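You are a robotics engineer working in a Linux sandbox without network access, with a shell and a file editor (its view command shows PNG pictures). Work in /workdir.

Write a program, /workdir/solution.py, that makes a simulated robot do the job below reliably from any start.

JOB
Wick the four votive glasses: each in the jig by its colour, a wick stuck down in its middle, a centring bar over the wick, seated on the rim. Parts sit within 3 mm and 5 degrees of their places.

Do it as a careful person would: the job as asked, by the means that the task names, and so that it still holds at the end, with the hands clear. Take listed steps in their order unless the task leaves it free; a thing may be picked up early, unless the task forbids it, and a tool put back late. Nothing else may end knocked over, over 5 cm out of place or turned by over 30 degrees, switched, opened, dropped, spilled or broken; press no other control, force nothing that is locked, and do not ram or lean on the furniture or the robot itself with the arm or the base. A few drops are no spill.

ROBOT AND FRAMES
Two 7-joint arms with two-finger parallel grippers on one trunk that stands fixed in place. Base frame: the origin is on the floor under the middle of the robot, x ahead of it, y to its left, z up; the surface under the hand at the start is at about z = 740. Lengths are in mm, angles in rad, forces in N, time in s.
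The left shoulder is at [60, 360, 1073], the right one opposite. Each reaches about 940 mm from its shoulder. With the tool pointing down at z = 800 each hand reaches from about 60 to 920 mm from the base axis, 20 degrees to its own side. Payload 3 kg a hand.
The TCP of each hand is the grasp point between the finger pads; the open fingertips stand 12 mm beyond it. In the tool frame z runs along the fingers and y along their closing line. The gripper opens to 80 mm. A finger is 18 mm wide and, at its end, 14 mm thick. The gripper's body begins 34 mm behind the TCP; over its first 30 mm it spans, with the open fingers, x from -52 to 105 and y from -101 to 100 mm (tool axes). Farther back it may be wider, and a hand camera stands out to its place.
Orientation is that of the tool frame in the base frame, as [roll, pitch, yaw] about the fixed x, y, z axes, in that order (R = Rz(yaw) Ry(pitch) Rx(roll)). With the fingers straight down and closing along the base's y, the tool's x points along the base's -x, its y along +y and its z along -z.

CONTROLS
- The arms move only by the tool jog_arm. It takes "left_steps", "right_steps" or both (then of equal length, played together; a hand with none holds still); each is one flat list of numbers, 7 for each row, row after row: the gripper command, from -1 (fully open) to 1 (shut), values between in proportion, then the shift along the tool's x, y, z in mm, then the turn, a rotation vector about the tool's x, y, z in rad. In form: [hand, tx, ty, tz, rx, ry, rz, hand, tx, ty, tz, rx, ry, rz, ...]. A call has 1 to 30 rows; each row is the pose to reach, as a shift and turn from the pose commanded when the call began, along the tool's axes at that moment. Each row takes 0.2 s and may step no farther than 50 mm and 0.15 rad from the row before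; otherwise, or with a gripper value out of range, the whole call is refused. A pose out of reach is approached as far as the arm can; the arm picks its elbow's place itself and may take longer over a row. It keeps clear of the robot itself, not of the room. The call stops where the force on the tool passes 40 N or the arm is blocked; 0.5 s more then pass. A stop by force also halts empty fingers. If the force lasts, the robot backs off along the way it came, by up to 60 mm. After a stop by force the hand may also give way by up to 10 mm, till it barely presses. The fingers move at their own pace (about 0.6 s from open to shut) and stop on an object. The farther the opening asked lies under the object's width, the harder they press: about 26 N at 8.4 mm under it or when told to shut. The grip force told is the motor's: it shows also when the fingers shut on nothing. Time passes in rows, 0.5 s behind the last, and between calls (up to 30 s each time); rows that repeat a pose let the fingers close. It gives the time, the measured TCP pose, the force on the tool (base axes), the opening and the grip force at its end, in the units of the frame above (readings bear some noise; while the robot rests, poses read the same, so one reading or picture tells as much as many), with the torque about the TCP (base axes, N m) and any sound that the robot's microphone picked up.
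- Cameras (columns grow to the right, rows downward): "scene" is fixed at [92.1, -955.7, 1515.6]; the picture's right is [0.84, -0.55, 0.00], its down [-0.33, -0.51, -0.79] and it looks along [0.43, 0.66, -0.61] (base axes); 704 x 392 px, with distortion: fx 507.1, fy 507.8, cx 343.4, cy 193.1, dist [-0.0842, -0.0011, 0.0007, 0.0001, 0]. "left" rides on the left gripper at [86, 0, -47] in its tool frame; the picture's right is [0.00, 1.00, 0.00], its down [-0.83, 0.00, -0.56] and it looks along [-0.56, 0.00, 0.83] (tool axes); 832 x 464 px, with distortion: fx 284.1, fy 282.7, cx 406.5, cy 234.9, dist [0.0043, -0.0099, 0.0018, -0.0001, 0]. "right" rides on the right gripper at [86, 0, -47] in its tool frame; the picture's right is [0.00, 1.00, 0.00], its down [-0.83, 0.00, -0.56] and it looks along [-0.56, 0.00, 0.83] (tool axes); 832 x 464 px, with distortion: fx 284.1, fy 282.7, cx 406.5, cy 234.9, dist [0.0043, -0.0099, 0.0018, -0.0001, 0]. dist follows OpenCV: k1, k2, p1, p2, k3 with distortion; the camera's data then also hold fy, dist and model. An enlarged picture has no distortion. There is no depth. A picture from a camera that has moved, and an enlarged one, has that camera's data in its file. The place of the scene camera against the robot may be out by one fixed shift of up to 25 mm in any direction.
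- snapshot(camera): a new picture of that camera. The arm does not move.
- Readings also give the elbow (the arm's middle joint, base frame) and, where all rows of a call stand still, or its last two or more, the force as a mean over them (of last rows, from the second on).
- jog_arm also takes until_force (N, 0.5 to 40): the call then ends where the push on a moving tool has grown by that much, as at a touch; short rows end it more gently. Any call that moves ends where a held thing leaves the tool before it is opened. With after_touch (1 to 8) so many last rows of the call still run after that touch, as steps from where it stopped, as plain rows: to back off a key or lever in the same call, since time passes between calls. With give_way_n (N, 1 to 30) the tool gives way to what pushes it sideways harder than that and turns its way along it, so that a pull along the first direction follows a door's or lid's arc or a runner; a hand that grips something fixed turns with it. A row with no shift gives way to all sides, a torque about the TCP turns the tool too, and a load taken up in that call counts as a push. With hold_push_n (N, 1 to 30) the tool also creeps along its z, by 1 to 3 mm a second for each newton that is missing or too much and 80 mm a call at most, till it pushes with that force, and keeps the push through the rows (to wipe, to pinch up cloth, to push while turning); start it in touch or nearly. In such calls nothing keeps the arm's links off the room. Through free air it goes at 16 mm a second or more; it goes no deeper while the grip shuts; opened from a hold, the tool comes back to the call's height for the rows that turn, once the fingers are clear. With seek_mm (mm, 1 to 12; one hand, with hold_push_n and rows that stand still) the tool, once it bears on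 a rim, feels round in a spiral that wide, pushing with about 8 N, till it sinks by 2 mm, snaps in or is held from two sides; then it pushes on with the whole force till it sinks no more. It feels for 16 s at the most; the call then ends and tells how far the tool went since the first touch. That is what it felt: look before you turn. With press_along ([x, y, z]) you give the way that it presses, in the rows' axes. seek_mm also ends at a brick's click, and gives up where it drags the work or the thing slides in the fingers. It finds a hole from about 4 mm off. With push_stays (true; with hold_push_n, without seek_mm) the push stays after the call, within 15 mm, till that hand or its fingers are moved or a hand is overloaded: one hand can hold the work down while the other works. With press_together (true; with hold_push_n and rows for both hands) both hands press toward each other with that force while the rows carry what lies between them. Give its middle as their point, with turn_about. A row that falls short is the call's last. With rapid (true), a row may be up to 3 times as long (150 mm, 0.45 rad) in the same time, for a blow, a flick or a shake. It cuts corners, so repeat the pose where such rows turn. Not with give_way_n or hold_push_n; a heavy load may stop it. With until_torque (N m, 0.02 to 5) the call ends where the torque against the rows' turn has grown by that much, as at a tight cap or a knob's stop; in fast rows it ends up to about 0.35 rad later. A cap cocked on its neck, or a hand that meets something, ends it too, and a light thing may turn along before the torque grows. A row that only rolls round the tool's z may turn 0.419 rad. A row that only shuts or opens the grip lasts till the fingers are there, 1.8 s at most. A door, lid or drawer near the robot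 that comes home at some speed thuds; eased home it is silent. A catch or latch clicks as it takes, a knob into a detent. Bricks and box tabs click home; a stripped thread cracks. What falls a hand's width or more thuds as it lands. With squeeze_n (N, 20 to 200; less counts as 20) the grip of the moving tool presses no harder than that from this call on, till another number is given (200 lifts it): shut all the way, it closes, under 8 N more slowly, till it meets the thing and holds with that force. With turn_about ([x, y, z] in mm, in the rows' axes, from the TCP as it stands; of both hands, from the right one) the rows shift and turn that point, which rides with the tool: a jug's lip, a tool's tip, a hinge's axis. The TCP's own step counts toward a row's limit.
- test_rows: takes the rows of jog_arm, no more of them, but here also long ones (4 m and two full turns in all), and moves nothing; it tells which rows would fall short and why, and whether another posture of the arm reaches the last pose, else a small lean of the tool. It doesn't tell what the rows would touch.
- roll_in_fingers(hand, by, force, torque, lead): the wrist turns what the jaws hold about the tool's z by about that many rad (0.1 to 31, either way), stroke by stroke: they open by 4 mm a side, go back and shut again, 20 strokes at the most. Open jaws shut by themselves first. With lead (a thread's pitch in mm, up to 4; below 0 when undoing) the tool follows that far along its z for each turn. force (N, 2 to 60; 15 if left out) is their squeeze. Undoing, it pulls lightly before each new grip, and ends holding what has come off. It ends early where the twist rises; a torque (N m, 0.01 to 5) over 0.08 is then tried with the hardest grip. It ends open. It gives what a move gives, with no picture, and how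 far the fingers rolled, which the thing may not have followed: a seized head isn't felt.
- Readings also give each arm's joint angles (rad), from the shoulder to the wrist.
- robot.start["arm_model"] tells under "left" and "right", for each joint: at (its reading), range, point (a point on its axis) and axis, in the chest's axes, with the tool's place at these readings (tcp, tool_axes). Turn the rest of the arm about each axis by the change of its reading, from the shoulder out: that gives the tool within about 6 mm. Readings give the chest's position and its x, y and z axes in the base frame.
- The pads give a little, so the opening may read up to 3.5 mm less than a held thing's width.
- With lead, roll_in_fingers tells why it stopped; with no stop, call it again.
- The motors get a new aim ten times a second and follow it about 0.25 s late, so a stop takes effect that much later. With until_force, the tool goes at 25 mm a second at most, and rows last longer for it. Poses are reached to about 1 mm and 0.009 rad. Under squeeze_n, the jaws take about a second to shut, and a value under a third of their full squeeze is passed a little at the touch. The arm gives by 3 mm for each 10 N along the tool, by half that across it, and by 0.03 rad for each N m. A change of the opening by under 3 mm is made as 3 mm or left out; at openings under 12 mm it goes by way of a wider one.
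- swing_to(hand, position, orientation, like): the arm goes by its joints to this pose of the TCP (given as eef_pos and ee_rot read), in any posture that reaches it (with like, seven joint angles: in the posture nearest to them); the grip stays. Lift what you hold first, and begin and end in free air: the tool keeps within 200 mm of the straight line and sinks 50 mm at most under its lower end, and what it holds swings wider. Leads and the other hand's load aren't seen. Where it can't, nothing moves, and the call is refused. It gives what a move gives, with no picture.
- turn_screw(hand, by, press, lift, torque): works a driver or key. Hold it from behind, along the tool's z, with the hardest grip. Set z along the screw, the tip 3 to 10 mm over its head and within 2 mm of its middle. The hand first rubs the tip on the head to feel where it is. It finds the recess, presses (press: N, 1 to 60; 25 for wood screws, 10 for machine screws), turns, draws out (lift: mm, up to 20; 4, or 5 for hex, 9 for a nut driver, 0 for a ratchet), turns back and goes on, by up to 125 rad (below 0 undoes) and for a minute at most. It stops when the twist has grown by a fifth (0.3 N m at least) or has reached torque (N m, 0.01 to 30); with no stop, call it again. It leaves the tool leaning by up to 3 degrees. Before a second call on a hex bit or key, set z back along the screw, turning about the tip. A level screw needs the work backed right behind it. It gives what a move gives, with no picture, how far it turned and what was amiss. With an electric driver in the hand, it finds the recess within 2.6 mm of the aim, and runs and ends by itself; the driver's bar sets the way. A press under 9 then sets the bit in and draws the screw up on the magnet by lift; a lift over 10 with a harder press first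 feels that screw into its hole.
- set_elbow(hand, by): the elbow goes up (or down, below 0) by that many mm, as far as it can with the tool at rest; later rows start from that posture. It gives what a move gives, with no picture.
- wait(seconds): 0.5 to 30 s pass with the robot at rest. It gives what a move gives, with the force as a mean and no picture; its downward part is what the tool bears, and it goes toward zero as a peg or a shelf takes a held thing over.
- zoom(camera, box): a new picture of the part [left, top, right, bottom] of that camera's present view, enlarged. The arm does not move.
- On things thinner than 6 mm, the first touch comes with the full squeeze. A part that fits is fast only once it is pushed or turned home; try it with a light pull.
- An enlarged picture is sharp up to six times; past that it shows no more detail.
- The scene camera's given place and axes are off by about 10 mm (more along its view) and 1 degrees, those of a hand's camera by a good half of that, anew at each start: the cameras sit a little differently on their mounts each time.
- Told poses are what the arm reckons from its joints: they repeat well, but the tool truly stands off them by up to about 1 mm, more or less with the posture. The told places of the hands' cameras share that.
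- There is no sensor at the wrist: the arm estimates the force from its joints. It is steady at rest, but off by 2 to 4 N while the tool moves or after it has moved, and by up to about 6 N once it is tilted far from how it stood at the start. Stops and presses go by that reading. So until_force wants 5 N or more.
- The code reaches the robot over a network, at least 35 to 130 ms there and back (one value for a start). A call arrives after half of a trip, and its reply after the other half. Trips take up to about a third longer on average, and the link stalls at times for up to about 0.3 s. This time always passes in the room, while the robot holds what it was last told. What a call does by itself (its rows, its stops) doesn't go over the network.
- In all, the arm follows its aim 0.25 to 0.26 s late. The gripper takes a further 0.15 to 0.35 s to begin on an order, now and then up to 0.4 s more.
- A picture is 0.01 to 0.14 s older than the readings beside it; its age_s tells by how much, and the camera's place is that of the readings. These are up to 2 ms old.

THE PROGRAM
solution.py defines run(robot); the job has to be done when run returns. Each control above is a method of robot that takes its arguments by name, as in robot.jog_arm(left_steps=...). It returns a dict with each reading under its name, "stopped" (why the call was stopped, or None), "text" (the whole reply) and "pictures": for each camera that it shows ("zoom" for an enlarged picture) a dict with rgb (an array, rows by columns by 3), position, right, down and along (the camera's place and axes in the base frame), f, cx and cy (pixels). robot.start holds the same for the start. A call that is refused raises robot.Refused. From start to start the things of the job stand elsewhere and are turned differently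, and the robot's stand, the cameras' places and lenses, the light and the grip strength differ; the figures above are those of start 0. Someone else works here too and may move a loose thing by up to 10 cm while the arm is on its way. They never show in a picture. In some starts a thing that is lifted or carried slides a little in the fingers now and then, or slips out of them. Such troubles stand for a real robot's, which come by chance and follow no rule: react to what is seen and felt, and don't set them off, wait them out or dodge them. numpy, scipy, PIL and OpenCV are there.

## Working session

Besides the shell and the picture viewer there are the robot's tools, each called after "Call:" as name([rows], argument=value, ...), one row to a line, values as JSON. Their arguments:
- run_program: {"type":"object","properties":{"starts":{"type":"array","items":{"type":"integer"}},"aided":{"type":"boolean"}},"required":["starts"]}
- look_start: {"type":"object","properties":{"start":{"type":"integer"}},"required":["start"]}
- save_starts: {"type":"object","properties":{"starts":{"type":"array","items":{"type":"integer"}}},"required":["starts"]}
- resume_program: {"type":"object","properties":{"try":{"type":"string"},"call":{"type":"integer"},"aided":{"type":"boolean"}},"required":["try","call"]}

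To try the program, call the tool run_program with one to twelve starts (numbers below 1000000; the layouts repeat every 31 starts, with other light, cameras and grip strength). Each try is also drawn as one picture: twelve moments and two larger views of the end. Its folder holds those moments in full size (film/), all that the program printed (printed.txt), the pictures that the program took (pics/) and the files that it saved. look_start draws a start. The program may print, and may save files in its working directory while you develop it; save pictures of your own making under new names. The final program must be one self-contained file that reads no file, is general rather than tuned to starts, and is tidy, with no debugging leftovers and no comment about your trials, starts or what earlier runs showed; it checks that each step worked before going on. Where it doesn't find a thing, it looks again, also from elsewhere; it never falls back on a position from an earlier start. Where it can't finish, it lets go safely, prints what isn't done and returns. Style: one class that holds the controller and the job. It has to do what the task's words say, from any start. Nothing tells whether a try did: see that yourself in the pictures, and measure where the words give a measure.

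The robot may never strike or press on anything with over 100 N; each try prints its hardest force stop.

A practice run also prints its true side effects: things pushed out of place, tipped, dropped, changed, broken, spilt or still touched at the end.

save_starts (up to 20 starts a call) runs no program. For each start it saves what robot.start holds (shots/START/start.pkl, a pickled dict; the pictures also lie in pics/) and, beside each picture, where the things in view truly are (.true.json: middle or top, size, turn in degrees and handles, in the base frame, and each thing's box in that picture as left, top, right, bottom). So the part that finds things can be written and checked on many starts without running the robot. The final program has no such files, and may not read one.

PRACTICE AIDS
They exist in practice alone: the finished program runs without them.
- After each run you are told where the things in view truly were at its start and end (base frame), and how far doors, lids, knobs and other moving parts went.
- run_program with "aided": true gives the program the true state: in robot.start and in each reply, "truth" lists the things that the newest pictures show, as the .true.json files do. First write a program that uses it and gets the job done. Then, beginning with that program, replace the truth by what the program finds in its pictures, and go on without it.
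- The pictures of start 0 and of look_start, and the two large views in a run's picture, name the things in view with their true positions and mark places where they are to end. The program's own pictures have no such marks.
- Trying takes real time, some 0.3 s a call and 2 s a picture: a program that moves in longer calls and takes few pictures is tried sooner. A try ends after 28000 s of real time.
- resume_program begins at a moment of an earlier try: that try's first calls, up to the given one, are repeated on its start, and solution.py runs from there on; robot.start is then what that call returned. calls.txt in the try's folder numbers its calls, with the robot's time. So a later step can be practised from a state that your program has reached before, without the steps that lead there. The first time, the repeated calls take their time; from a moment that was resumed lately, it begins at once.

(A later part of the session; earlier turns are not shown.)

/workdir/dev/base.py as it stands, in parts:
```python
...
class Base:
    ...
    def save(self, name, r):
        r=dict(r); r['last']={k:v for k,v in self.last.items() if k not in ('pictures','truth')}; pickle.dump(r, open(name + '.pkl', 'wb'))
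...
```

Call:
run_program(starts=[605,606,607,608,609,610,611,612,613,614,615,616])

```text
start 605: the program ran to its end; ended at 330 s after 211 calls; force stops 0; side effects: none; picture: runs/045_start605/film.png
truly, at the start (base frame, mm): green votive glass middle [688.0, 45.0, 771.0], turned -127.0 degrees; votive wick middle [653.0, -448.0, 790.0], turned -91.0 degrees; centring bar middle [548.0, -625.0, 748.0], turned 53.0 degrees; pink votive glass middle [487.0, -99.0, 771.0], turned 77.0 degrees; votive wick middle [707.0, -449.0, 790.0], turned -91.0 degrees; centring bar middle [626.0, -619.0, 748.0], turned -107.0 degrees; blue votive glass middle [529.0, 111.0, 771.0], turned -58.0 degrees; votive wick middle [761.0, -450.0, 790.0], turned -91.0 degrees; centring bar middle [712.0, -633.0, 748.0], turned -87.0 degrees; yellow votive glass middle [783.0, -113.0, 771.0], turned 57.0 degrees; votive wick middle [815.0, -451.0, 790.0], turned -91.0 degrees; centring bar middle [798.0, -599.0, 748.0], turned 124.0 degrees; release board middle [733.0, -450.0, 742.0], turned -91.0 degrees
truly, at the end (base frame, mm): green votive glass middle [621.0, -77.0, 779.0], turned -137.0 degrees; votive wick middle [621.0, -77.0, 800.0], turned -66.0 degrees; centring bar middle [620.0, -78.0, 814.0], turned 0.0 degrees; pink votive glass middle [620.0, -161.0, 779.0], turned 67.0 degrees; votive wick middle [620.0, -162.0, 800.0], turned -64.0 degrees; centring bar middle [620.0, -162.0, 814.0], turned -180.0 degrees; blue votive glass middle [621.0, -245.0, 779.0], turned -98.0 degrees; votive wick middle [621.0, -245.0, 800.0], turned -76.0 degrees; centring bar middle [622.0, -329.0, 814.0], turned 0.0 degrees; yellow votive glass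 middle [621.0, -329.0, 779.0], turned 47.0 degrees; votive wick middle [621.0, -329.0, 800.0], turned -85.0 degrees; centring bar middle [620.0, -245.0, 814.0], turned -180.0 degrees; release board middle [733.0, -449.0, 742.0], turned -91.0 degrees; leaflet middle [960.0, -138.0, 873.0], turned -89.0 degrees
All four glasses are wicked.

start 606: the program ran to its end; ended at 351 s after 220 calls; force stops 0; side effects: none; picture: runs/045_start606/film.png
truly, at the start (base frame, mm): green votive glass middle [818.0, 176.0, 771.0], turned 45.0 degrees; votive wick middle [613.0, -411.0, 790.0], turned -93.0 degrees; centring bar middle [473.0, -453.0, 748.0], turned -30.0 degrees; pink votive glass middle [528.0, -18.0, 771.0], turned 157.0 degrees; votive wick middle [666.0, -414.0, 790.0], turned -93.0 degrees; centring bar middle [635.0, -584.0, 748.0], turned -64.0 degrees; blue votive glass middle [518.0, 133.0, 771.0], turned -158.0 degrees; votive wick middle [720.0, -417.0, 790.0], turned -93.0 degrees; centring bar middle [657.0, -506.0, 748.0], turned -25.0 degrees; yellow votive glass middle [829.0, 17.0, 771.0], turned 18.0 degrees; votive wick middle [774.0, -419.0, 790.0], turned -93.0 degrees; centring bar middle [757.0, -623.0, 748.0], turned -13.0 degrees; release board middle [692.0, -415.0, 742.0], turned -93.0 degrees; leaflet middle [980.0, -255.0, 873.0], turned -85.0 degrees
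truly, at the end (base frame, mm): green votive glass middle [671.0, -27.0, 779.0], turned 25.0 degrees; votive wick middle [671.0, -27.0, 800.0], turned -58.0 degrees; centring bar middle [670.0, -195.0, 814.0], turned 0.0 degrees; pink votive glass middle [671.0, -111.0, 779.0], turned 156.0 degrees; votive wick middle [671.0, -111.0, 800.0], turned -68.0 degrees; centring bar middle [671.0, -279.0, 814.0], turned 0.0 degrees; blue votive glass middle [671.0, -195.0, 779.0], turned 152.0 degrees; votive wick middle [670.0, -194.0, 800.0], turned -78.0 degrees; centring bar middle [671.0, -27.0, 814.0], turned 0.0 degrees; yellow votive glass middle [671.0, -279.0, 779.0], turned 28.0 degrees; votive wick middle [671.0, -279.0, 800.0], turned -79.0 degrees; centring bar middle [671.0, -110.0, 814.0], turned 0.0 degrees; release board middle [692.0, -414.0, 742.0], turned -93.0 degrees; leaflet middle [980.0, -255.0, 873.0], turned -85.0 degrees
All four glasses are wicked.

start 607: the program ran to its end; ended at 373 s after 234 calls; force stops 0; side effects: none; picture: runs/045_start607/film.png
truly, at the start (base frame, mm): green votive glass middle [768.0, 107.0, 771.0], turned 43.0 degrees; votive wick middle [723.0, -437.0, 790.0], turned -105.0 degrees; centring bar middle [561.0, -638.0, 748.0], turned -4.0 degrees; pink votive glass middle [470.0, 59.0, 771.0], turned 171.0 degrees; votive wick middle [775.0, -451.0, 790.0], turned -105.0 degrees; centring bar middle [589.0, -561.0, 748.0], turned -109.0 degrees; blue votive glass middle [645.0, 199.0, 771.0], turned 170.0 degrees; votive wick middle [827.0, -466.0, 790.0], turned -105.0 degrees; centring bar middle [621.0, -458.0, 748.0], turned -81.0 degrees; yellow votive glass middle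 [788.0, -41.0, 771.0], turned 95.0 degrees; votive wick middle [879.0, -480.0, 790.0], turned -105.0 degrees; centring bar middle [821.0, -702.0, 748.0], turned -28.0 degrees; leaflet middle [964.0, -126.0, 873.0], turned -89.0 degrees; release board middle [800.0, -458.0, 742.0], turned -105.0 degrees
truly, at the end (base frame, mm): green votive glass middle [671.0, -77.0, 779.0], turned 32.0 degrees; votive wick middle [671.0, -77.0, 800.0], turned -75.0 degrees; centring bar middle [670.0, -77.0, 814.0], turned 0.0 degrees; pink votive glass middle [670.0, -161.0, 779.0], turned 151.0 degrees; votive wick middle [672.0, -161.0, 800.0], turned -75.0 degrees; centring bar middle [671.0, -245.0, 814.0], turned -180.0 degrees; blue votive glass middle [671.0, -245.0, 779.0], turned 120.0 degrees; votive wick middle [671.0, -245.0, 800.0], turned -85.0 degrees; centring bar middle [670.0, -328.0, 814.0], turned 0.0 degrees; yellow votive glass middle [671.0, -329.0, 779.0], turned 85.0 degrees; votive wick middle [670.0, -329.0, 800.0], turned -98.0 degrees; centring bar middle [671.0, -161.0, 814.0], turned 180.0 degrees; release board middle [800.0, -458.0, 742.0], turned -105.0 degrees; leaflet middle [964.0, -126.0, 873.0], turned -89.0 degrees
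All four glasses are wicked.

start 608: the simulator could not run this start; take another

start 609: the program ran to its end; ended at 363 s after 218 calls; force stops 0; side effects: none; picture: runs/045_start609/film.png
truly, at the start (base frame, mm): green votive glass middle [800.0, 133.0, 771.0], turned 122.0 degrees; votive wick middle [504.0, -532.0, 790.0], turned -76.0 degrees; centring bar middle [480.0, -634.0, 748.0], turned 98.0 degrees; pink votive glass middle [478.0, -164.0, 771.0], turned 43.0 degrees; votive wick middle [556.0, -519.0, 790.0], turned -76.0 degrees; centring bar middle [750.0, -529.0, 748.0], turned -97.0 degrees; blue votive glass middle [541.0, 135.0, 771.0], turned 18.0 degrees; votive wick middle [608.0, -505.0, 790.0], turned -76.0 degrees; centring bar middle [616.0, -679.0, 748.0], turned -95.0 degrees; yellow votive glass middle [759.0, -56.0, 771.0], turned 9.0 degrees; votive wick middle [660.0, -492.0, 790.0], turned -76.0 degrees; centring bar middle [824.0, -623.0, 748.0], turned -120.0 degrees; release board middle [581.0, -512.0, 742.0], turned -76.0 degrees; leaflet middle [919.0, -349.0, 873.0], turned -86.0 degrees
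truly, at the end (base frame, mm): green votive glass middle [620.0, -127.0, 779.0], turned 103.0 degrees; votive wick middle [621.0, -128.0, 800.0], turned -32.0 degrees; centring bar middle [620.0, -128.0, 814.0], turned 180.0 degrees; pink votive glass middle [621.0, -211.0, 779.0], turned 33.0 degrees; votive wick middle [621.0, -211.0, 800.0], turned -42.0 degrees; centring bar middle [621.0, -294.0, 814.0], turned -180.0 degrees; blue votive glass middle [621.0, -295.0, 779.0], turned -33.0 degrees; votive wick middle [621.0, -296.0, 800.0], turned -52.0 degrees; centring bar middle [620.0, -211.0, 814.0], turned 0.0 degrees; yellow votive glass middle [621.0, -379.0, 779.0], turned -1.0 degrees; votive wick middle [621.0, -380.0, 800.0], turned -65.0 degrees; centring bar middle [621.0, -379.0, 814.0], turned -180.0 degrees; release board middle [581.0, -512.0, 742.0], turned -76.0 degrees; leaflet middle [919.0, -349.0, 873.0], turned -86.0 degrees
All four glasses are wicked.

start 610: the program ran to its end; ended at 363 s after 221 calls; force stops 0; side effects: none; picture: runs/045_start610/film.png
truly, at the start (base frame, mm): green votive glass middle [691.0, 216.0, 771.0], turned -8.0 degrees; votive wick middle [675.0, -331.0, 790.0], turned -93.0 degrees; centring bar middle [557.0, -407.0, 748.0], turned 115.0 degrees; pink votive glass middle [573.0, 134.0, 771.0], turned 143.0 degrees; votive wick middle [729.0, -334.0, 790.0], turned -93.0 degrees; centring bar middle [629.0, -593.0, 748.0], turned 13.0 degrees; blue votive glass middle [459.0, 246.0, 771.0], turned 40.0 degrees; votive wick middle [783.0, -337.0, 790.0], turned -93.0 degrees; centring bar middle [805.0, -500.0, 748.0], turned -123.0 degrees; yellow votive glass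 middle [698.0, 106.0, 771.0], turned 66.0 degrees; votive wick middle [837.0, -341.0, 790.0], turned -93.0 degrees; centring bar middle [728.0, -597.0, 748.0], turned -10.0 degrees; leaflet middle [890.0, -61.0, 873.0], turned -89.0 degrees
truly, at the end (base frame, mm): green votive glass middle [621.0, 23.0, 779.0], turned -28.0 degrees; votive wick middle [621.0, 24.0, 800.0], turned -63.0 degrees; centring bar middle [620.0, -144.0, 814.0], turned 180.0 degrees; pink votive glass middle [621.0, -61.0, 779.0], turned 133.0 degrees; votive wick middle [621.0, -60.0, 800.0], turned -63.0 degrees; centring bar middle [620.0, 23.0, 814.0], turned 0.0 degrees; blue votive glass middle [620.0, -144.0, 779.0], turned -93.0 degrees; votive wick middle [621.0, -143.0, 800.0], turned -73.0 degrees; centring bar middle [621.0, -229.0, 814.0], turned 180.0 degrees; yellow votive glass middle [621.0, -230.0, 779.0], turned 67.0 degrees; votive wick middle [622.0, -229.0, 800.0], turned -83.0 degrees; centring bar middle [621.0, -60.0, 814.0], turned 0.0 degrees; leaflet middle [890.0, -61.0, 873.0], turned -89.0 degrees; release board middle [755.0, -336.0, 742.0], turned -93.0 degrees
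Trying again: a glass slipped out of the fingers.
All four glasses are wicked.

start 611: the program ran to its end; ended at 343 s after 219 calls; force stops 0; side effects: none; picture: runs/045_start611/film.png
truly, at the start (base frame, mm): green votive glass middle [789.0, 242.0, 771.0], turned -10.0 degrees; votive wick middle [708.0, -419.0, 790.0], turned -84.0 degrees; centring bar middle [562.0, -411.0, 748.0], turned -173.0 degrees; pink votive glass middle [533.0, 64.0, 771.0], turned -66.0 degrees; votive wick middle [762.0, -413.0, 790.0], turned -84.0 degrees; centring bar middle [507.0, -553.0, 748.0], turned -57.0 degrees; blue votive glass middle [573.0, 154.0, 771.0], turned -29.0 degrees; votive wick middle [816.0, -407.0, 790.0], turned -84.0 degrees; centring bar middle [811.0, -528.0, 748.0], turned -97.0 degrees; yellow votive glass middle [762.0, 36.0, 771.0], turned 161.0 degrees; votive wick middle [869.0, -401.0, 790.0], turned -84.0 degrees; centring bar middle [672.0, -508.0, 748.0], turned -122.0 degrees; release board middle [788.0, -410.0, 742.0], turned -84.0 degrees; leaflet middle [943.0, -109.0, 873.0], turned -96.0 degrees
truly, at the end (base frame, mm): green votive glass middle [620.0, -27.0, 779.0], turned -30.0 degrees; votive wick middle [620.0, -26.0, 800.0], turned -44.0 degrees; centring bar middle [620.0, -27.0, 814.0], turned -180.0 degrees; pink votive glass middle [620.0, -111.0, 779.0], turned -77.0 degrees; votive wick middle [621.0, -111.0, 800.0], turned -55.0 degrees; centring bar middle [620.0, -112.0, 814.0], turned 0.0 degrees; blue votive glass middle [621.0, -195.0, 779.0], turned -79.0 degrees; votive wick middle [621.0, -195.0, 800.0], turned -65.0 degrees; centring bar middle [621.0, -279.0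, 814.0], turned 180.0 degrees; yellow votive glass middle [621.0, -279.0, 779.0], turned 151.0 degrees; votive wick middle [620.0, -280.0, 800.0], turned -75.0 degrees; centring bar middle [620.0, -196.0, 814.0], turned -180.0 degrees; release board middle [788.0, -409.0, 742.0], turned -84.0 degrees; leaflet middle [943.0, -109.0, 873.0], turned -96.0 degrees
All four glasses are wicked.

start 612: the program ran to its end; ended at 431 s after 258 calls; force stops 0; side effects: none; picture: runs/045_start612/film.png
truly, at the start (base frame, mm): green votive glass middle [684.0, 254.0, 771.0], turned 45.0 degrees; votive wick middle [629.0, -353.0, 790.0], turned -87.0 degrees; centring bar middle [514.0, -364.0, 748.0], turned -95.0 degrees; pink votive glass middle [519.0, 44.0, 771.0], turned 148.0 degrees; votive wick middle [683.0, -351.0, 790.0], turned -87.0 degrees; centring bar middle [641.0, -536.0, 748.0], turned -112.0 degrees; blue votive glass middle [460.0, 306.0, 771.0], turned -12.0 degrees; votive wick middle [737.0, -348.0, 790.0], turned -87.0 degrees; centring bar middle [718.0, -444.0, 748.0], turned -94.0 degrees; yellow votive glass middle [768.0, 163.0, 771.0], turned -73.0 degrees; votive wick middle [791.0, -346.0, 790.0], turned -87.0 degrees; centring bar middle [791.0, -503.0, 748.0], turned 48.0 degrees
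truly, at the end (base frame, mm): green votive glass middle [671.0, 23.0, 779.0], turned 25.0 degrees; votive wick middle [671.0, 24.0, 800.0], turned -60.0 degrees; centring bar middle [671.0, -229.0, 814.0], turned 180.0 degrees; pink votive glass middle [670.0, -61.0, 779.0], turned 127.0 degrees; votive wick middle [670.0, -61.0, 800.0], turned -69.0 degrees; centring bar middle [671.0, 24.0, 814.0], turned 180.0 degrees; blue votive glass middle [671.0, -145.0, 779.0], turned -62.0 degrees; votive wick middle [671.0, -144.0, 800.0], turned -69.0 degrees; centring bar middle [671.0, -145.0, 814.0], turned -180.0 degrees; yellow votive glass middle [671.0, -229.0, 779.0], turned -124.0 degrees; votive wick middle [671.0, -228.0, 800.0], turned -79.0 degrees; centring bar middle [671.0, -61.0, 814.0], turned 0.0 degrees; release board middle [708.0, -349.0, 742.0], turned -88.0 degrees; leaflet middle [970.0, -21.0, 873.0], turned -91.0 degrees
Trying again: a glass slipped out of the fingers.
All four glasses are wicked.

start 613: the program ran to its end; ended at 382 s after 227 calls; force stops 0; side effects: none; picture: runs/045_start613/film.png
truly, at the start (base frame, mm): green votive glass middle [767.0, 32.0, 771.0], turned -55.0 degrees; votive wick middle [604.0, -571.0, 790.0], turned -87.0 degrees; centring bar middle [667.0, -748.0, 748.0], turned 109.0 degrees; pink votive glass middle [633.0, 18.0, 771.0], turned -57.0 degrees; votive wick middle [658.0, -569.0, 790.0], turned -87.0 degrees; centring bar middle [849.0, -569.0, 748.0], turned -124.0 degrees; blue votive glass middle [757.0, 125.0, 771.0], turned -29.0 degrees; votive wick middle [712.0, -566.0, 790.0], turned -87.0 degrees; centring bar middle [735.0, -713.0, 748.0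], turned -106.0 degrees; yellow votive glass middle [740.0, -83.0, 771.0], turned 15.0 degrees; votive wick middle [766.0, -564.0, 790.0], turned -87.0 degrees; centring bar middle [816.0, -786.0, 748.0], turned 47.0 degrees; leaflet middle [997.0, -204.0, 873.0], turned -100.0 degrees; release board middle [684.0, -567.0, 742.0], turned -87.0 degrees
truly, at the end (base frame, mm): green votive glass middle [720.0, -177.0, 779.0], turned -55.0 degrees; votive wick middle [722.0, -177.0, 800.0], turned -57.0 degrees; centring bar middle [721.0, -261.0, 814.0], turned 180.0 degrees; pink votive glass middle [720.0, -261.0, 779.0], turned -77.0 degrees; votive wick middle [720.0, -262.0, 800.0], turned -57.0 degrees; centring bar middle [721.0, -428.0, 814.0], turned 180.0 degrees; blue votive glass middle [721.0, -345.0, 779.0], turned -69.0 degrees; votive wick middle [722.0, -345.0, 800.0], turned -67.0 degrees; centring bar middle [721.0, -346.0, 814.0], turned 180.0 degrees; yellow votive glass middle [721.0, -429.0, 779.0], turned -15.0 degrees; votive wick middle [721.0, -430.0, 800.0], turned -77.0 degrees; centring bar middle [721.0, -177.0, 814.0], turned 0.0 degrees; release board middle [684.0, -567.0, 742.0], turned -87.0 degrees; leaflet middle [997.0, -204.0, 873.0], turned -100.0 degrees
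All four glasses are wicked.

start 614: the program ran to its end; ended at 324 s after 204 calls; force stops 0; side effects: none; picture: runs/045_start614/film.png
truly, at the start (base frame, mm): green votive glass middle [849.0, 92.0, 771.0], turned -101.0 degrees; votive wick middle [562.0, -401.0, 790.0], turned -100.0 degrees; centring bar middle [451.0, -628.0, 748.0], turned 118.0 degrees; pink votive glass middle [472.0, 29.0, 771.0], turned -67.0 degrees; votive wick middle [615.0, -410.0, 790.0], turned -100.0 degrees; centring bar middle [659.0, -521.0, 748.0], turned -95.0 degrees; blue votive glass middle [590.0, 107.0, 771.0], turned 79.0 degrees; votive wick middle [668.0, -419.0, 790.0], turned -100.0 degrees; centring bar middle [737.0, -529.0, 748.0], turned -98.0 degrees; yellow votive glass middle [727.0, 63.0, 771.0], turned -22.0 degrees; votive wick middle [721.0, -428.0, 790.0], turned -100.0 degrees; centring bar middle [698.0, -639.0, 748.0], turned 78.0 degrees; release board middle [641.0, -415.0, 742.0], turned -100.0 degrees; leaflet middle [916.0, -183.0, 873.0], turned -90.0 degrees
truly, at the end (base frame, mm): green votive glass middle [621.0, -27.0, 779.0], turned -112.0 degrees; votive wick middle [621.0, -27.0, 800.0], turned -61.0 degrees; centring bar middle [620.0, -27.0, 814.0], turned -180.0 degrees; pink votive glass middle [621.0, -111.0, 779.0], turned -88.0 degrees; votive wick middle [621.0, -111.0, 800.0], turned -71.0 degrees; centring bar middle [621.0, -111.0, 814.0], turned -180.0 degrees; blue votive glass middle [621.0, -195.0, 779.0], turned 48.0 degrees; votive wick middle [621.0, -194.0, 800.0], turned -81.0 degrees; centring bar middle [622.0, -278.0, 814.0], turned 180.0 degrees; yellow votive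 glass middle [621.0, -279.0, 779.0], turned -42.0 degrees; votive wick middle [622.0, -279.0, 800.0], turned -80.0 degrees; centring bar middle [621.0, -194.0, 814.0], turned 0.0 degrees; release board middle [641.0, -415.0, 742.0], turned -100.0 degrees; leaflet middle [916.0, -183.0, 873.0], turned -90.0 degrees
All four glasses are wicked.

start 615: the program ran to its end; ended at 386 s after 236 calls; force stops 0; side effects: none; picture: runs/045_start615/film.png
truly, at the start (base frame, mm): green votive glass middle [720.0, 123.0, 771.0], turned 27.0 degrees; votive wick middle [600.0, -573.0, 790.0], turned -90.0 degrees; centring bar middle [447.0, -584.0, 748.0], turned -5.0 degrees; pink votive glass middle [431.0, -66.0, 771.0], turned -33.0 degrees; votive wick middle [654.0, -573.0, 790.0], turned -90.0 degrees; centring bar middle [632.0, -658.0, 748.0], turned -4.0 degrees; blue votive glass middle [550.0, -36.0, 771.0], turned -80.0 degrees; votive wick middle [708.0, -573.0, 790.0], turned -90.0 degrees; centring bar middle [731.0, -667.0, 748.0], turned -94.0 degrees; yellow votive glass middle [641.0, -4.0, 771.0], turned 3.0 degrees; votive wick middle [762.0, -573.0, 790.0], turned -90.0 degrees; centring bar middle [851.0, -753.0, 748.0], turned 51.0 degrees; leaflet middle [823.0, -307.0, 873.0], turned -91.0 degrees; release board middle [680.0, -573.0, 742.0], turned -90.0 degrees
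truly, at the end (base frame, mm): green votive glass middle [621.0, -177.0, 779.0], turned 7.0 degrees; votive wick middle [621.0, -177.0, 800.0], turned -50.0 degrees; centring bar middle [621.0, -177.0, 814.0], turned 0.0 degrees; pink votive glass middle [621.0, -261.0, 779.0], turned -63.0 degrees; votive wick middle [621.0, -262.0, 800.0], turned -61.0 degrees; centring bar middle [620.0, -261.0, 814.0], turned 0.0 degrees; blue votive glass middle [621.0, -345.0, 779.0], turned -114.0 degrees; votive wick middle [621.0, -345.0, 800.0], turned -70.0 degrees; centring bar middle [620.0, -345.0, 814.0], turned 0.0 degrees; yellow votive glass middle [621.0, -429.0, 779.0], turned -17.0 degrees; votive wick middle [621.0, -430.0, 800.0], turned -101.0 degrees; centring bar middle [621.0, -429.0, 814.0], turned 180.0 degrees; leaflet middle [823.0, -307.0, 873.0], turned -91.0 degrees; release board middle [679.0, -572.0, 742.0], turned -90.0 degrees
Trying again: a glass is no longer where it was seen.
All four glasses are wicked.

start 616: the program ran to its end; ended at 335 s after 214 calls; force stops 0; side effects: none; picture: runs/045_start616/film.png
truly, at the start (base frame, mm): green votive glass middle [890.0, 46.0, 771.0], turned 38.0 degrees; votive wick middle [686.0, -585.0, 790.0], turned -83.0 degrees; centring bar middle [443.0, -499.0, 748.0], turned -57.0 degrees; pink votive glass middle [539.0, -40.0, 771.0], turned -11.0 degrees; votive wick middle [740.0, -578.0, 790.0], turned -83.0 degrees; centring bar middle [637.0, -722.0, 748.0], turned -123.0 degrees; blue votive glass middle [678.0, 70.0, 771.0], turned 27.0 degrees; votive wick middle [794.0, -571.0, 790.0], turned -83.0 degrees; centring bar middle [623.0, -620.0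, 748.0], turned -96.0 degrees; yellow votive glass middle [659.0, -47.0, 771.0], turned -167.0 degrees; votive wick middle [847.0, -565.0, 790.0], turned -83.0 degrees; centring bar middle [686.0, -816.0, 748.0], turned -35.0 degrees; leaflet middle [898.0, -246.0, 873.0], turned -90.0 degrees; release board middle [766.0, -575.0, 742.0], turned -83.0 degrees; dial middle [840.0, 650.0, 958.0], turned to 0.0 degrees (shut 0.0, open 355.0); kitchen timer middle [840.0, 650.0, 927.0], turned -90.0 degrees
truly, at the end (base frame, mm): green votive glass middle [621.0, -177.0, 779.0], turned -12.0 degrees; votive wick middle [621.0, -176.0, 800.0], turned -42.0 degrees; centring bar middle [620.0, -344.0, 814.0], turned 0.0 degrees; pink votive glass middle [621.0, -261.0, 779.0], turned -31.0 degrees; votive wick middle [621.0, -261.0, 800.0], turned -52.0 degrees; centring bar middle [621.0, -261.0, 814.0], turned -180.0 degrees; blue votive glass middle [621.0, -345.0, 779.0], turned 7.0 degrees; votive wick middle [621.0, -345.0, 800.0], turned -62.0 degrees; centring bar middle [621.0, -429.0, 814.0], turned 0.0 degrees; yellow votive glass middle [621.0, -429.0, 779.0], turned 153.0 degrees; votive wick middle [622.0, -429.0, 800.0], turned -84.0 degrees; centring bar middle [621.0, -176.0, 814.0], turned 0.0 degrees; leaflet middle [898.0, -246.0, 873.0], turned -90.0 degrees; release board middle [766.0, -575.0, 742.0], turned -83.0 degrees
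truly, parts that move: dial turns from 0 (shut) to 355 (open) degrees: 0 at the start, 0 to 0 on the way, 0 at the end
All four glasses are wicked.
```

View /workdir/runs/045_start612/film.png

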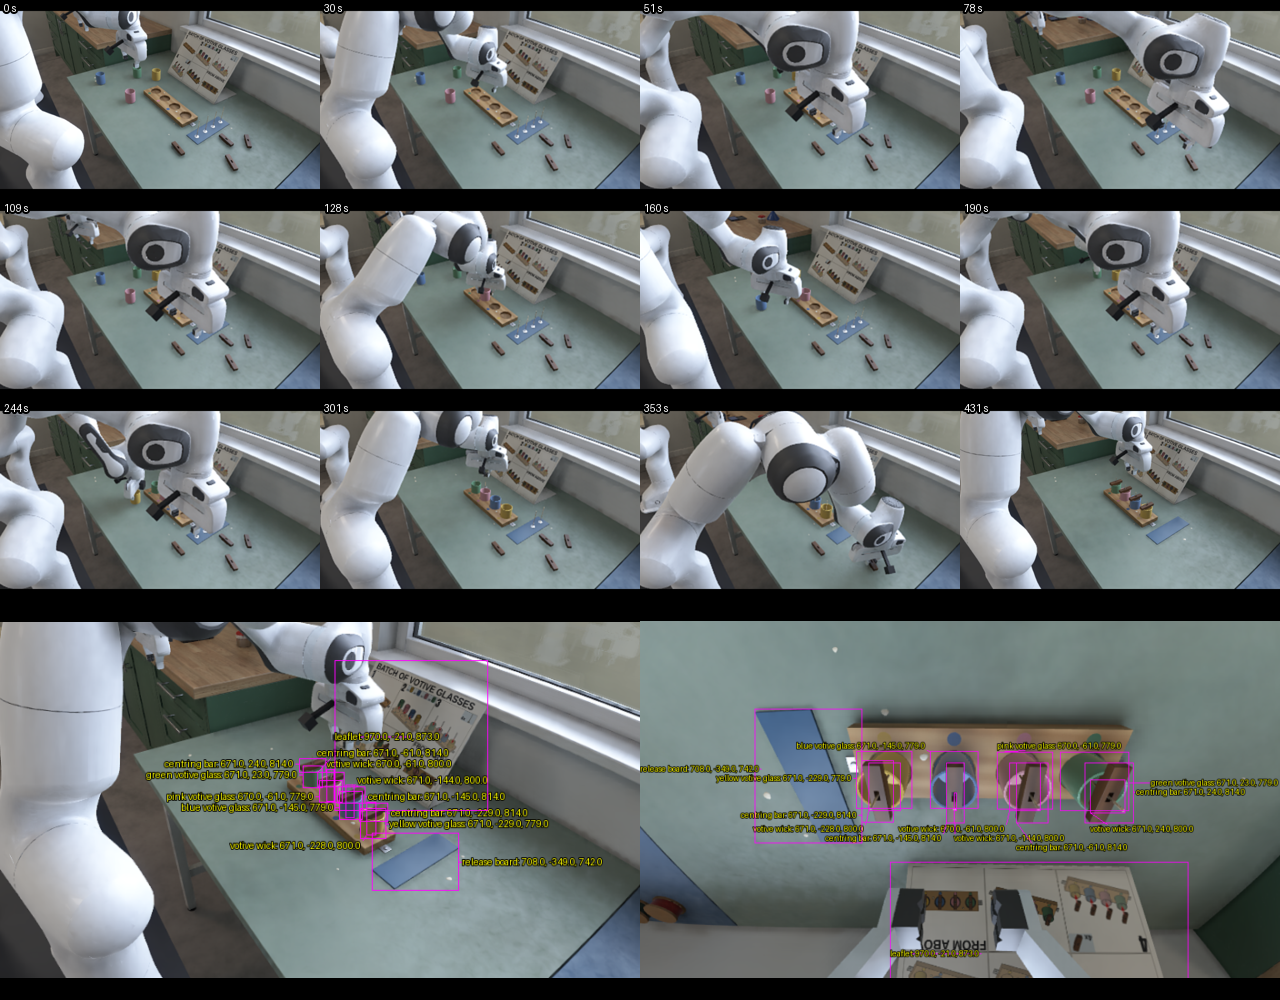

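View /workdir/runs/045_start610/film.png

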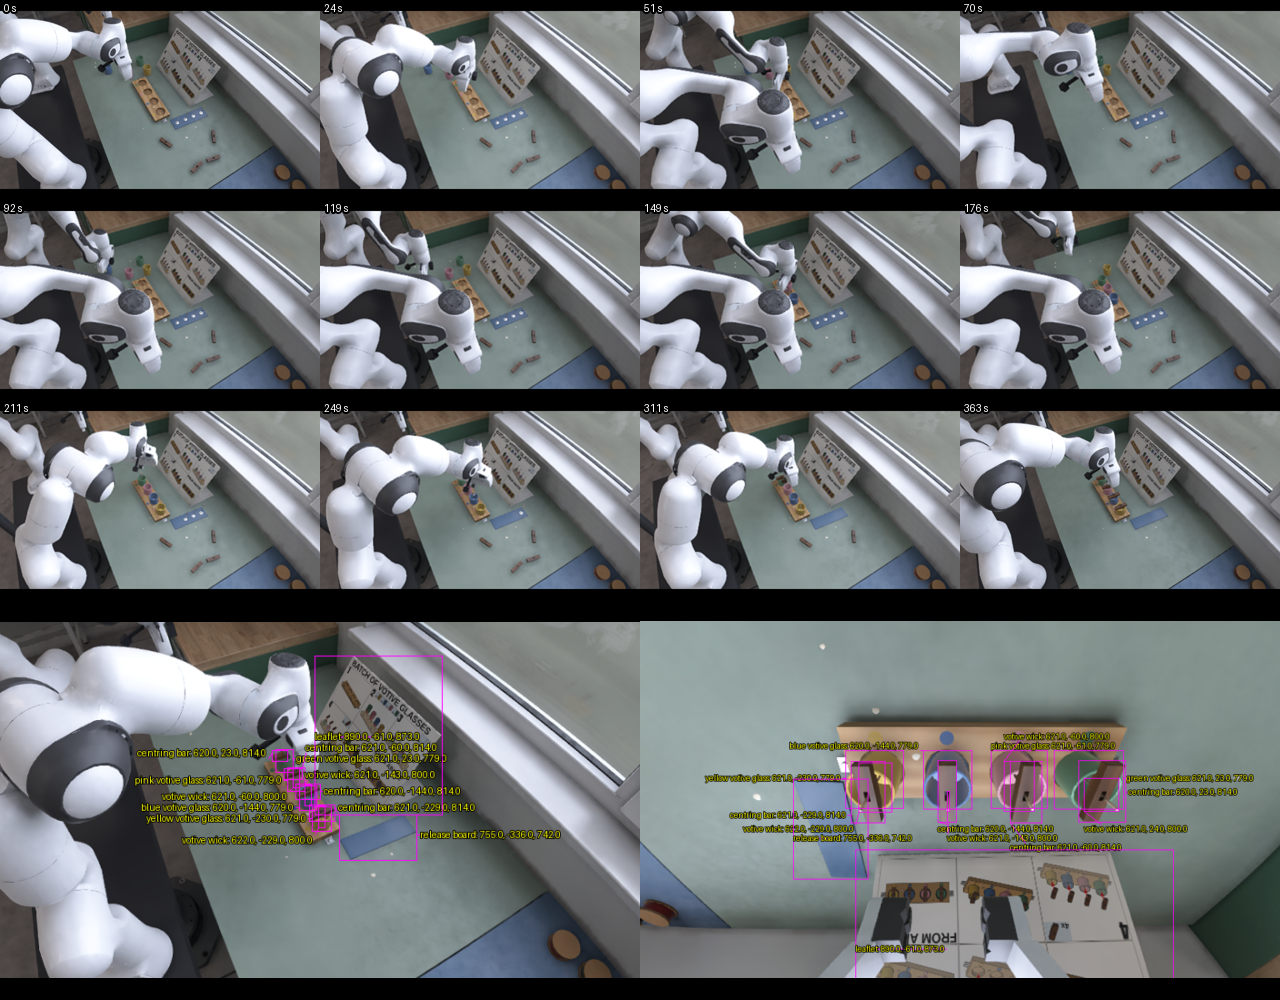

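```bash
cd /workdir && md5sum solution.py && ls runs/045_start612 runs/045_start612/film runs/045_start608 2>&1 | head -60; for d in runs/045_*; do echo $d $(cat $d/printed.txt 2>/dev/null | tr '\n' ' '); done; head -5 runs/045_start610/calls.txt | cut -c1-200
```

```text
904c27cbb3cc54a70343b6ccf85be6d3  solution.py
runs/045_start608:
pics
printed.txt
solution.py

runs/045_start612:
calls.txt
film
film.png
pics
printed.txt
solution.py

runs/045_start612/film:
00_0s.png
01_30s.png
02_51s.png
03_78s.png
04_109s.png
05_128s.png
06_160s.png
07_190s.png
08_244s.png
09_301s.png
10_353s.png
11_431s.png
runs/045_start605 All four glasses are wicked.
runs/045_start606 All four glasses are wicked.
runs/045_start607 All four glasses are wicked.
runs/045_start608 Trying again: the right arm did not get there (stopped in row 5 (right hand): the force on the tool passed its limit at 40 N (the readings are from after the stop); the commanded pose is now the measured one). Trying again: the right hand cannot get at a bar. Trying again: no bar was found within reach. Trying again: the right hand cannot get at a bar. Trying again: no bar was found within reach.
runs/045_start609 All four glasses are wicked.
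runs/045_start610 Trying again: a glass slipped out of the fingers. All four glasses are wicked.
runs/045_start611 All four glasses are wicked.
runs/045_start612 Trying again: a glass slipped out of the fingers. All four glasses are wicked.
runs/045_start613 All four glasses are wicked.
runs/045_start614 All four glasses are wicked.
runs/045_start615 Trying again: a glass is no longer where it was seen. All four glasses are wicked.
runs/045_start616 All four glasses are wicked.
1 0.1 s snapshot
2 0.1 s snapshot
3 1.9 s jog_arm
4 3.7 s jog_arm
5 5.5 s jog_arm
```

```bash
cd /workdir && cat runs/045_start608/printed.txt; ls -la --time-style=full-iso runs/045_start608 ; ls -la --time-style=full-iso runs/045_start608/pics | grep png | awk '{print $7, $9}' | cut -c1-8,19- | tail -70; for d in runs/045_*; do echo $d $(stat -c %y $d/printed.txt | cut -c12-19) $(ls -t --time-style=full-iso -l $d/pics | sed -n 2p | awk '{print $7}' | cut -c1-8); done
```

```text
Trying again: the right arm did not get there (stopped in row 5 (right hand): the force on the tool passed its limit at 40 N (the readings are from after the stop); the commanded pose is now the measured one).
Trying again: the right hand cannot get at a bar.
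Trying again: no bar was found within reach.
Trying again: the right hand cannot get at a bar.
Trying again: no bar was found within reach.
total 116
drwxr-xr-x   4 agent agent  4096 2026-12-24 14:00:43.879263744 +0000 .
drwxr-xr-x 198 agent agent  4096 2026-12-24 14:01:22.495265590 +0000 ..
drwxr-xr-x   2 agent agent 20480 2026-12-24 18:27:40.465502614 +0000 .link
drwxr-xr-x   2 agent agent  4096 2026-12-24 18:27:38.910249137 +0000 pics
-rw-r--r--   1 agent agent   400 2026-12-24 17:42:16.031899192 +0000 printed.txt
-rw-r--r--   1 agent agent 79612 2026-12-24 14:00:43.173358865 +0000 solution.py
00:00:00 000_left.png
00:00:00 000_right.png
00:00:00 000_scene.png
00:00:00 001_left.png
00:00:00 002_right.png
00:00:00 008_left.png
00:00:00 013_right.png
00:00:00 017_right.png
00:00:00 021_right.png
00:00:00 024_right.png
00:00:00 032_left.png
00:00:00 036_left.png
00:00:00 039_left.png
00:00:00 043_left.png
00:00:00 047_left.png
00:00:00 052_right.png
00:00:00 055_right.png
00:00:00 058_right.png
00:00:00 062_zoom.png
00:00:00 069_right.png
00:00:00 076_zoom.png
00:00:00 080_zoom.png
00:00:00 086_right.png
00:00:00 093_zoom.png
00:00:00 099_zoom.png
00:00:00 115_zoom.png
00:00:00 121_right.png
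00:00:00 126_zoom.png
00:00:00 132_zoom.png
00:00:00 138_left.png
00:00:00 143_zoom.png
00:00:00 149_zoom.png
00:00:00 156_right.png
00:00:00 160_right.png
00:00:00 162_right.png
00:00:00 165_zoom.png
00:00:00 170_zoom.png
00:00:00 177_zoom.png
00:00:00 180_zoom.png
00:00:00 184_zoom.png
00:00:00 191_zoom.png
00:00:00 194_zoom.png
00:00:00 199_zoom.png
00:00:00 205_zoom.png
00:00:00 208_zoom.png
00:00:00 213_zoom.png
00:00:00 219_zoom.png
00:00:00 221_zoom.png
00:00:00 226_zoom.png
00:00:00 231_zoom.png
00:00:00 235_zoom.png
00:00:00 239_zoom.png
00:00:00 245_zoom.png
00:00:00 248_zoom.png
00:00:00 252_zoom.png
00:00:00 258_zoom.png
00:00:00 262_zoom.png
00:00:00 271_right.png
00:00:00 274_right.png
00:00:00 277_right.png
00:00:00 282_zoom.png
00:00:00 290_right.png
00:00:00 293_right.png
00:00:00 297_right.png
runs/045_start605 16:25:30 00:00:00
runs/045_start606 16:10:06 00:00:00
runs/045_start607 16:51:04 00:00:00
runs/045_start608 17:42:16 00:00:00
runs/045_start609 16:53:03 00:00:00
runs/045_start610 17:03:27 00:00:00
runs/045_start611 15:07:07 00:00:00
runs/045_start612 16:05:42 00:00:00
runs/045_start613 15:37:36 00:00:00
runs/045_start614 16:30:18 00:00:00
runs/045_start615 17:46:46 00:00:00
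runs/045_start616 16:40:35 00:00:00
```

```bash
cd /workdir && python3 - <<'E'
from PIL import Image, ImageDraw
names='219_zoom 221_zoom 226_zoom 231_zoom 235_zoom 239_zoom 245_zoom 248_zoom 252_zoom 258_zoom 262_zoom 282_zoom'.split()
W,H=480,330
im=Image.new('RGB',(W*4,H*3))
for i,n in enumerate(names):
    a=Image.open(f'runs/045_start608/pics/{n}.png').convert('RGB'); a.thumbnail((W,H)); ImageDraw.Draw(a).text((4,4),n,fill='yellow'); im.paste(a,(i%4*W,i//4*H))
im.save('/tmp/m608a.png')
names='058_right 162_right 271_right 274_right 277_right 297_right'.split()
W,H=832,464
im=Image.new('RGB',(W*2,H*3))
for i,n in enumerate(names):
    a=Image.open(f'runs/045_start608/pics/{n}.png').convert('RGB'); ImageDraw.Draw(a).text((4,4),n,fill='yellow'); im.paste(a,(i%2*W,i//2*H))
im.save('/tmp/m608b.png')
E
```

```text
(no output)
```

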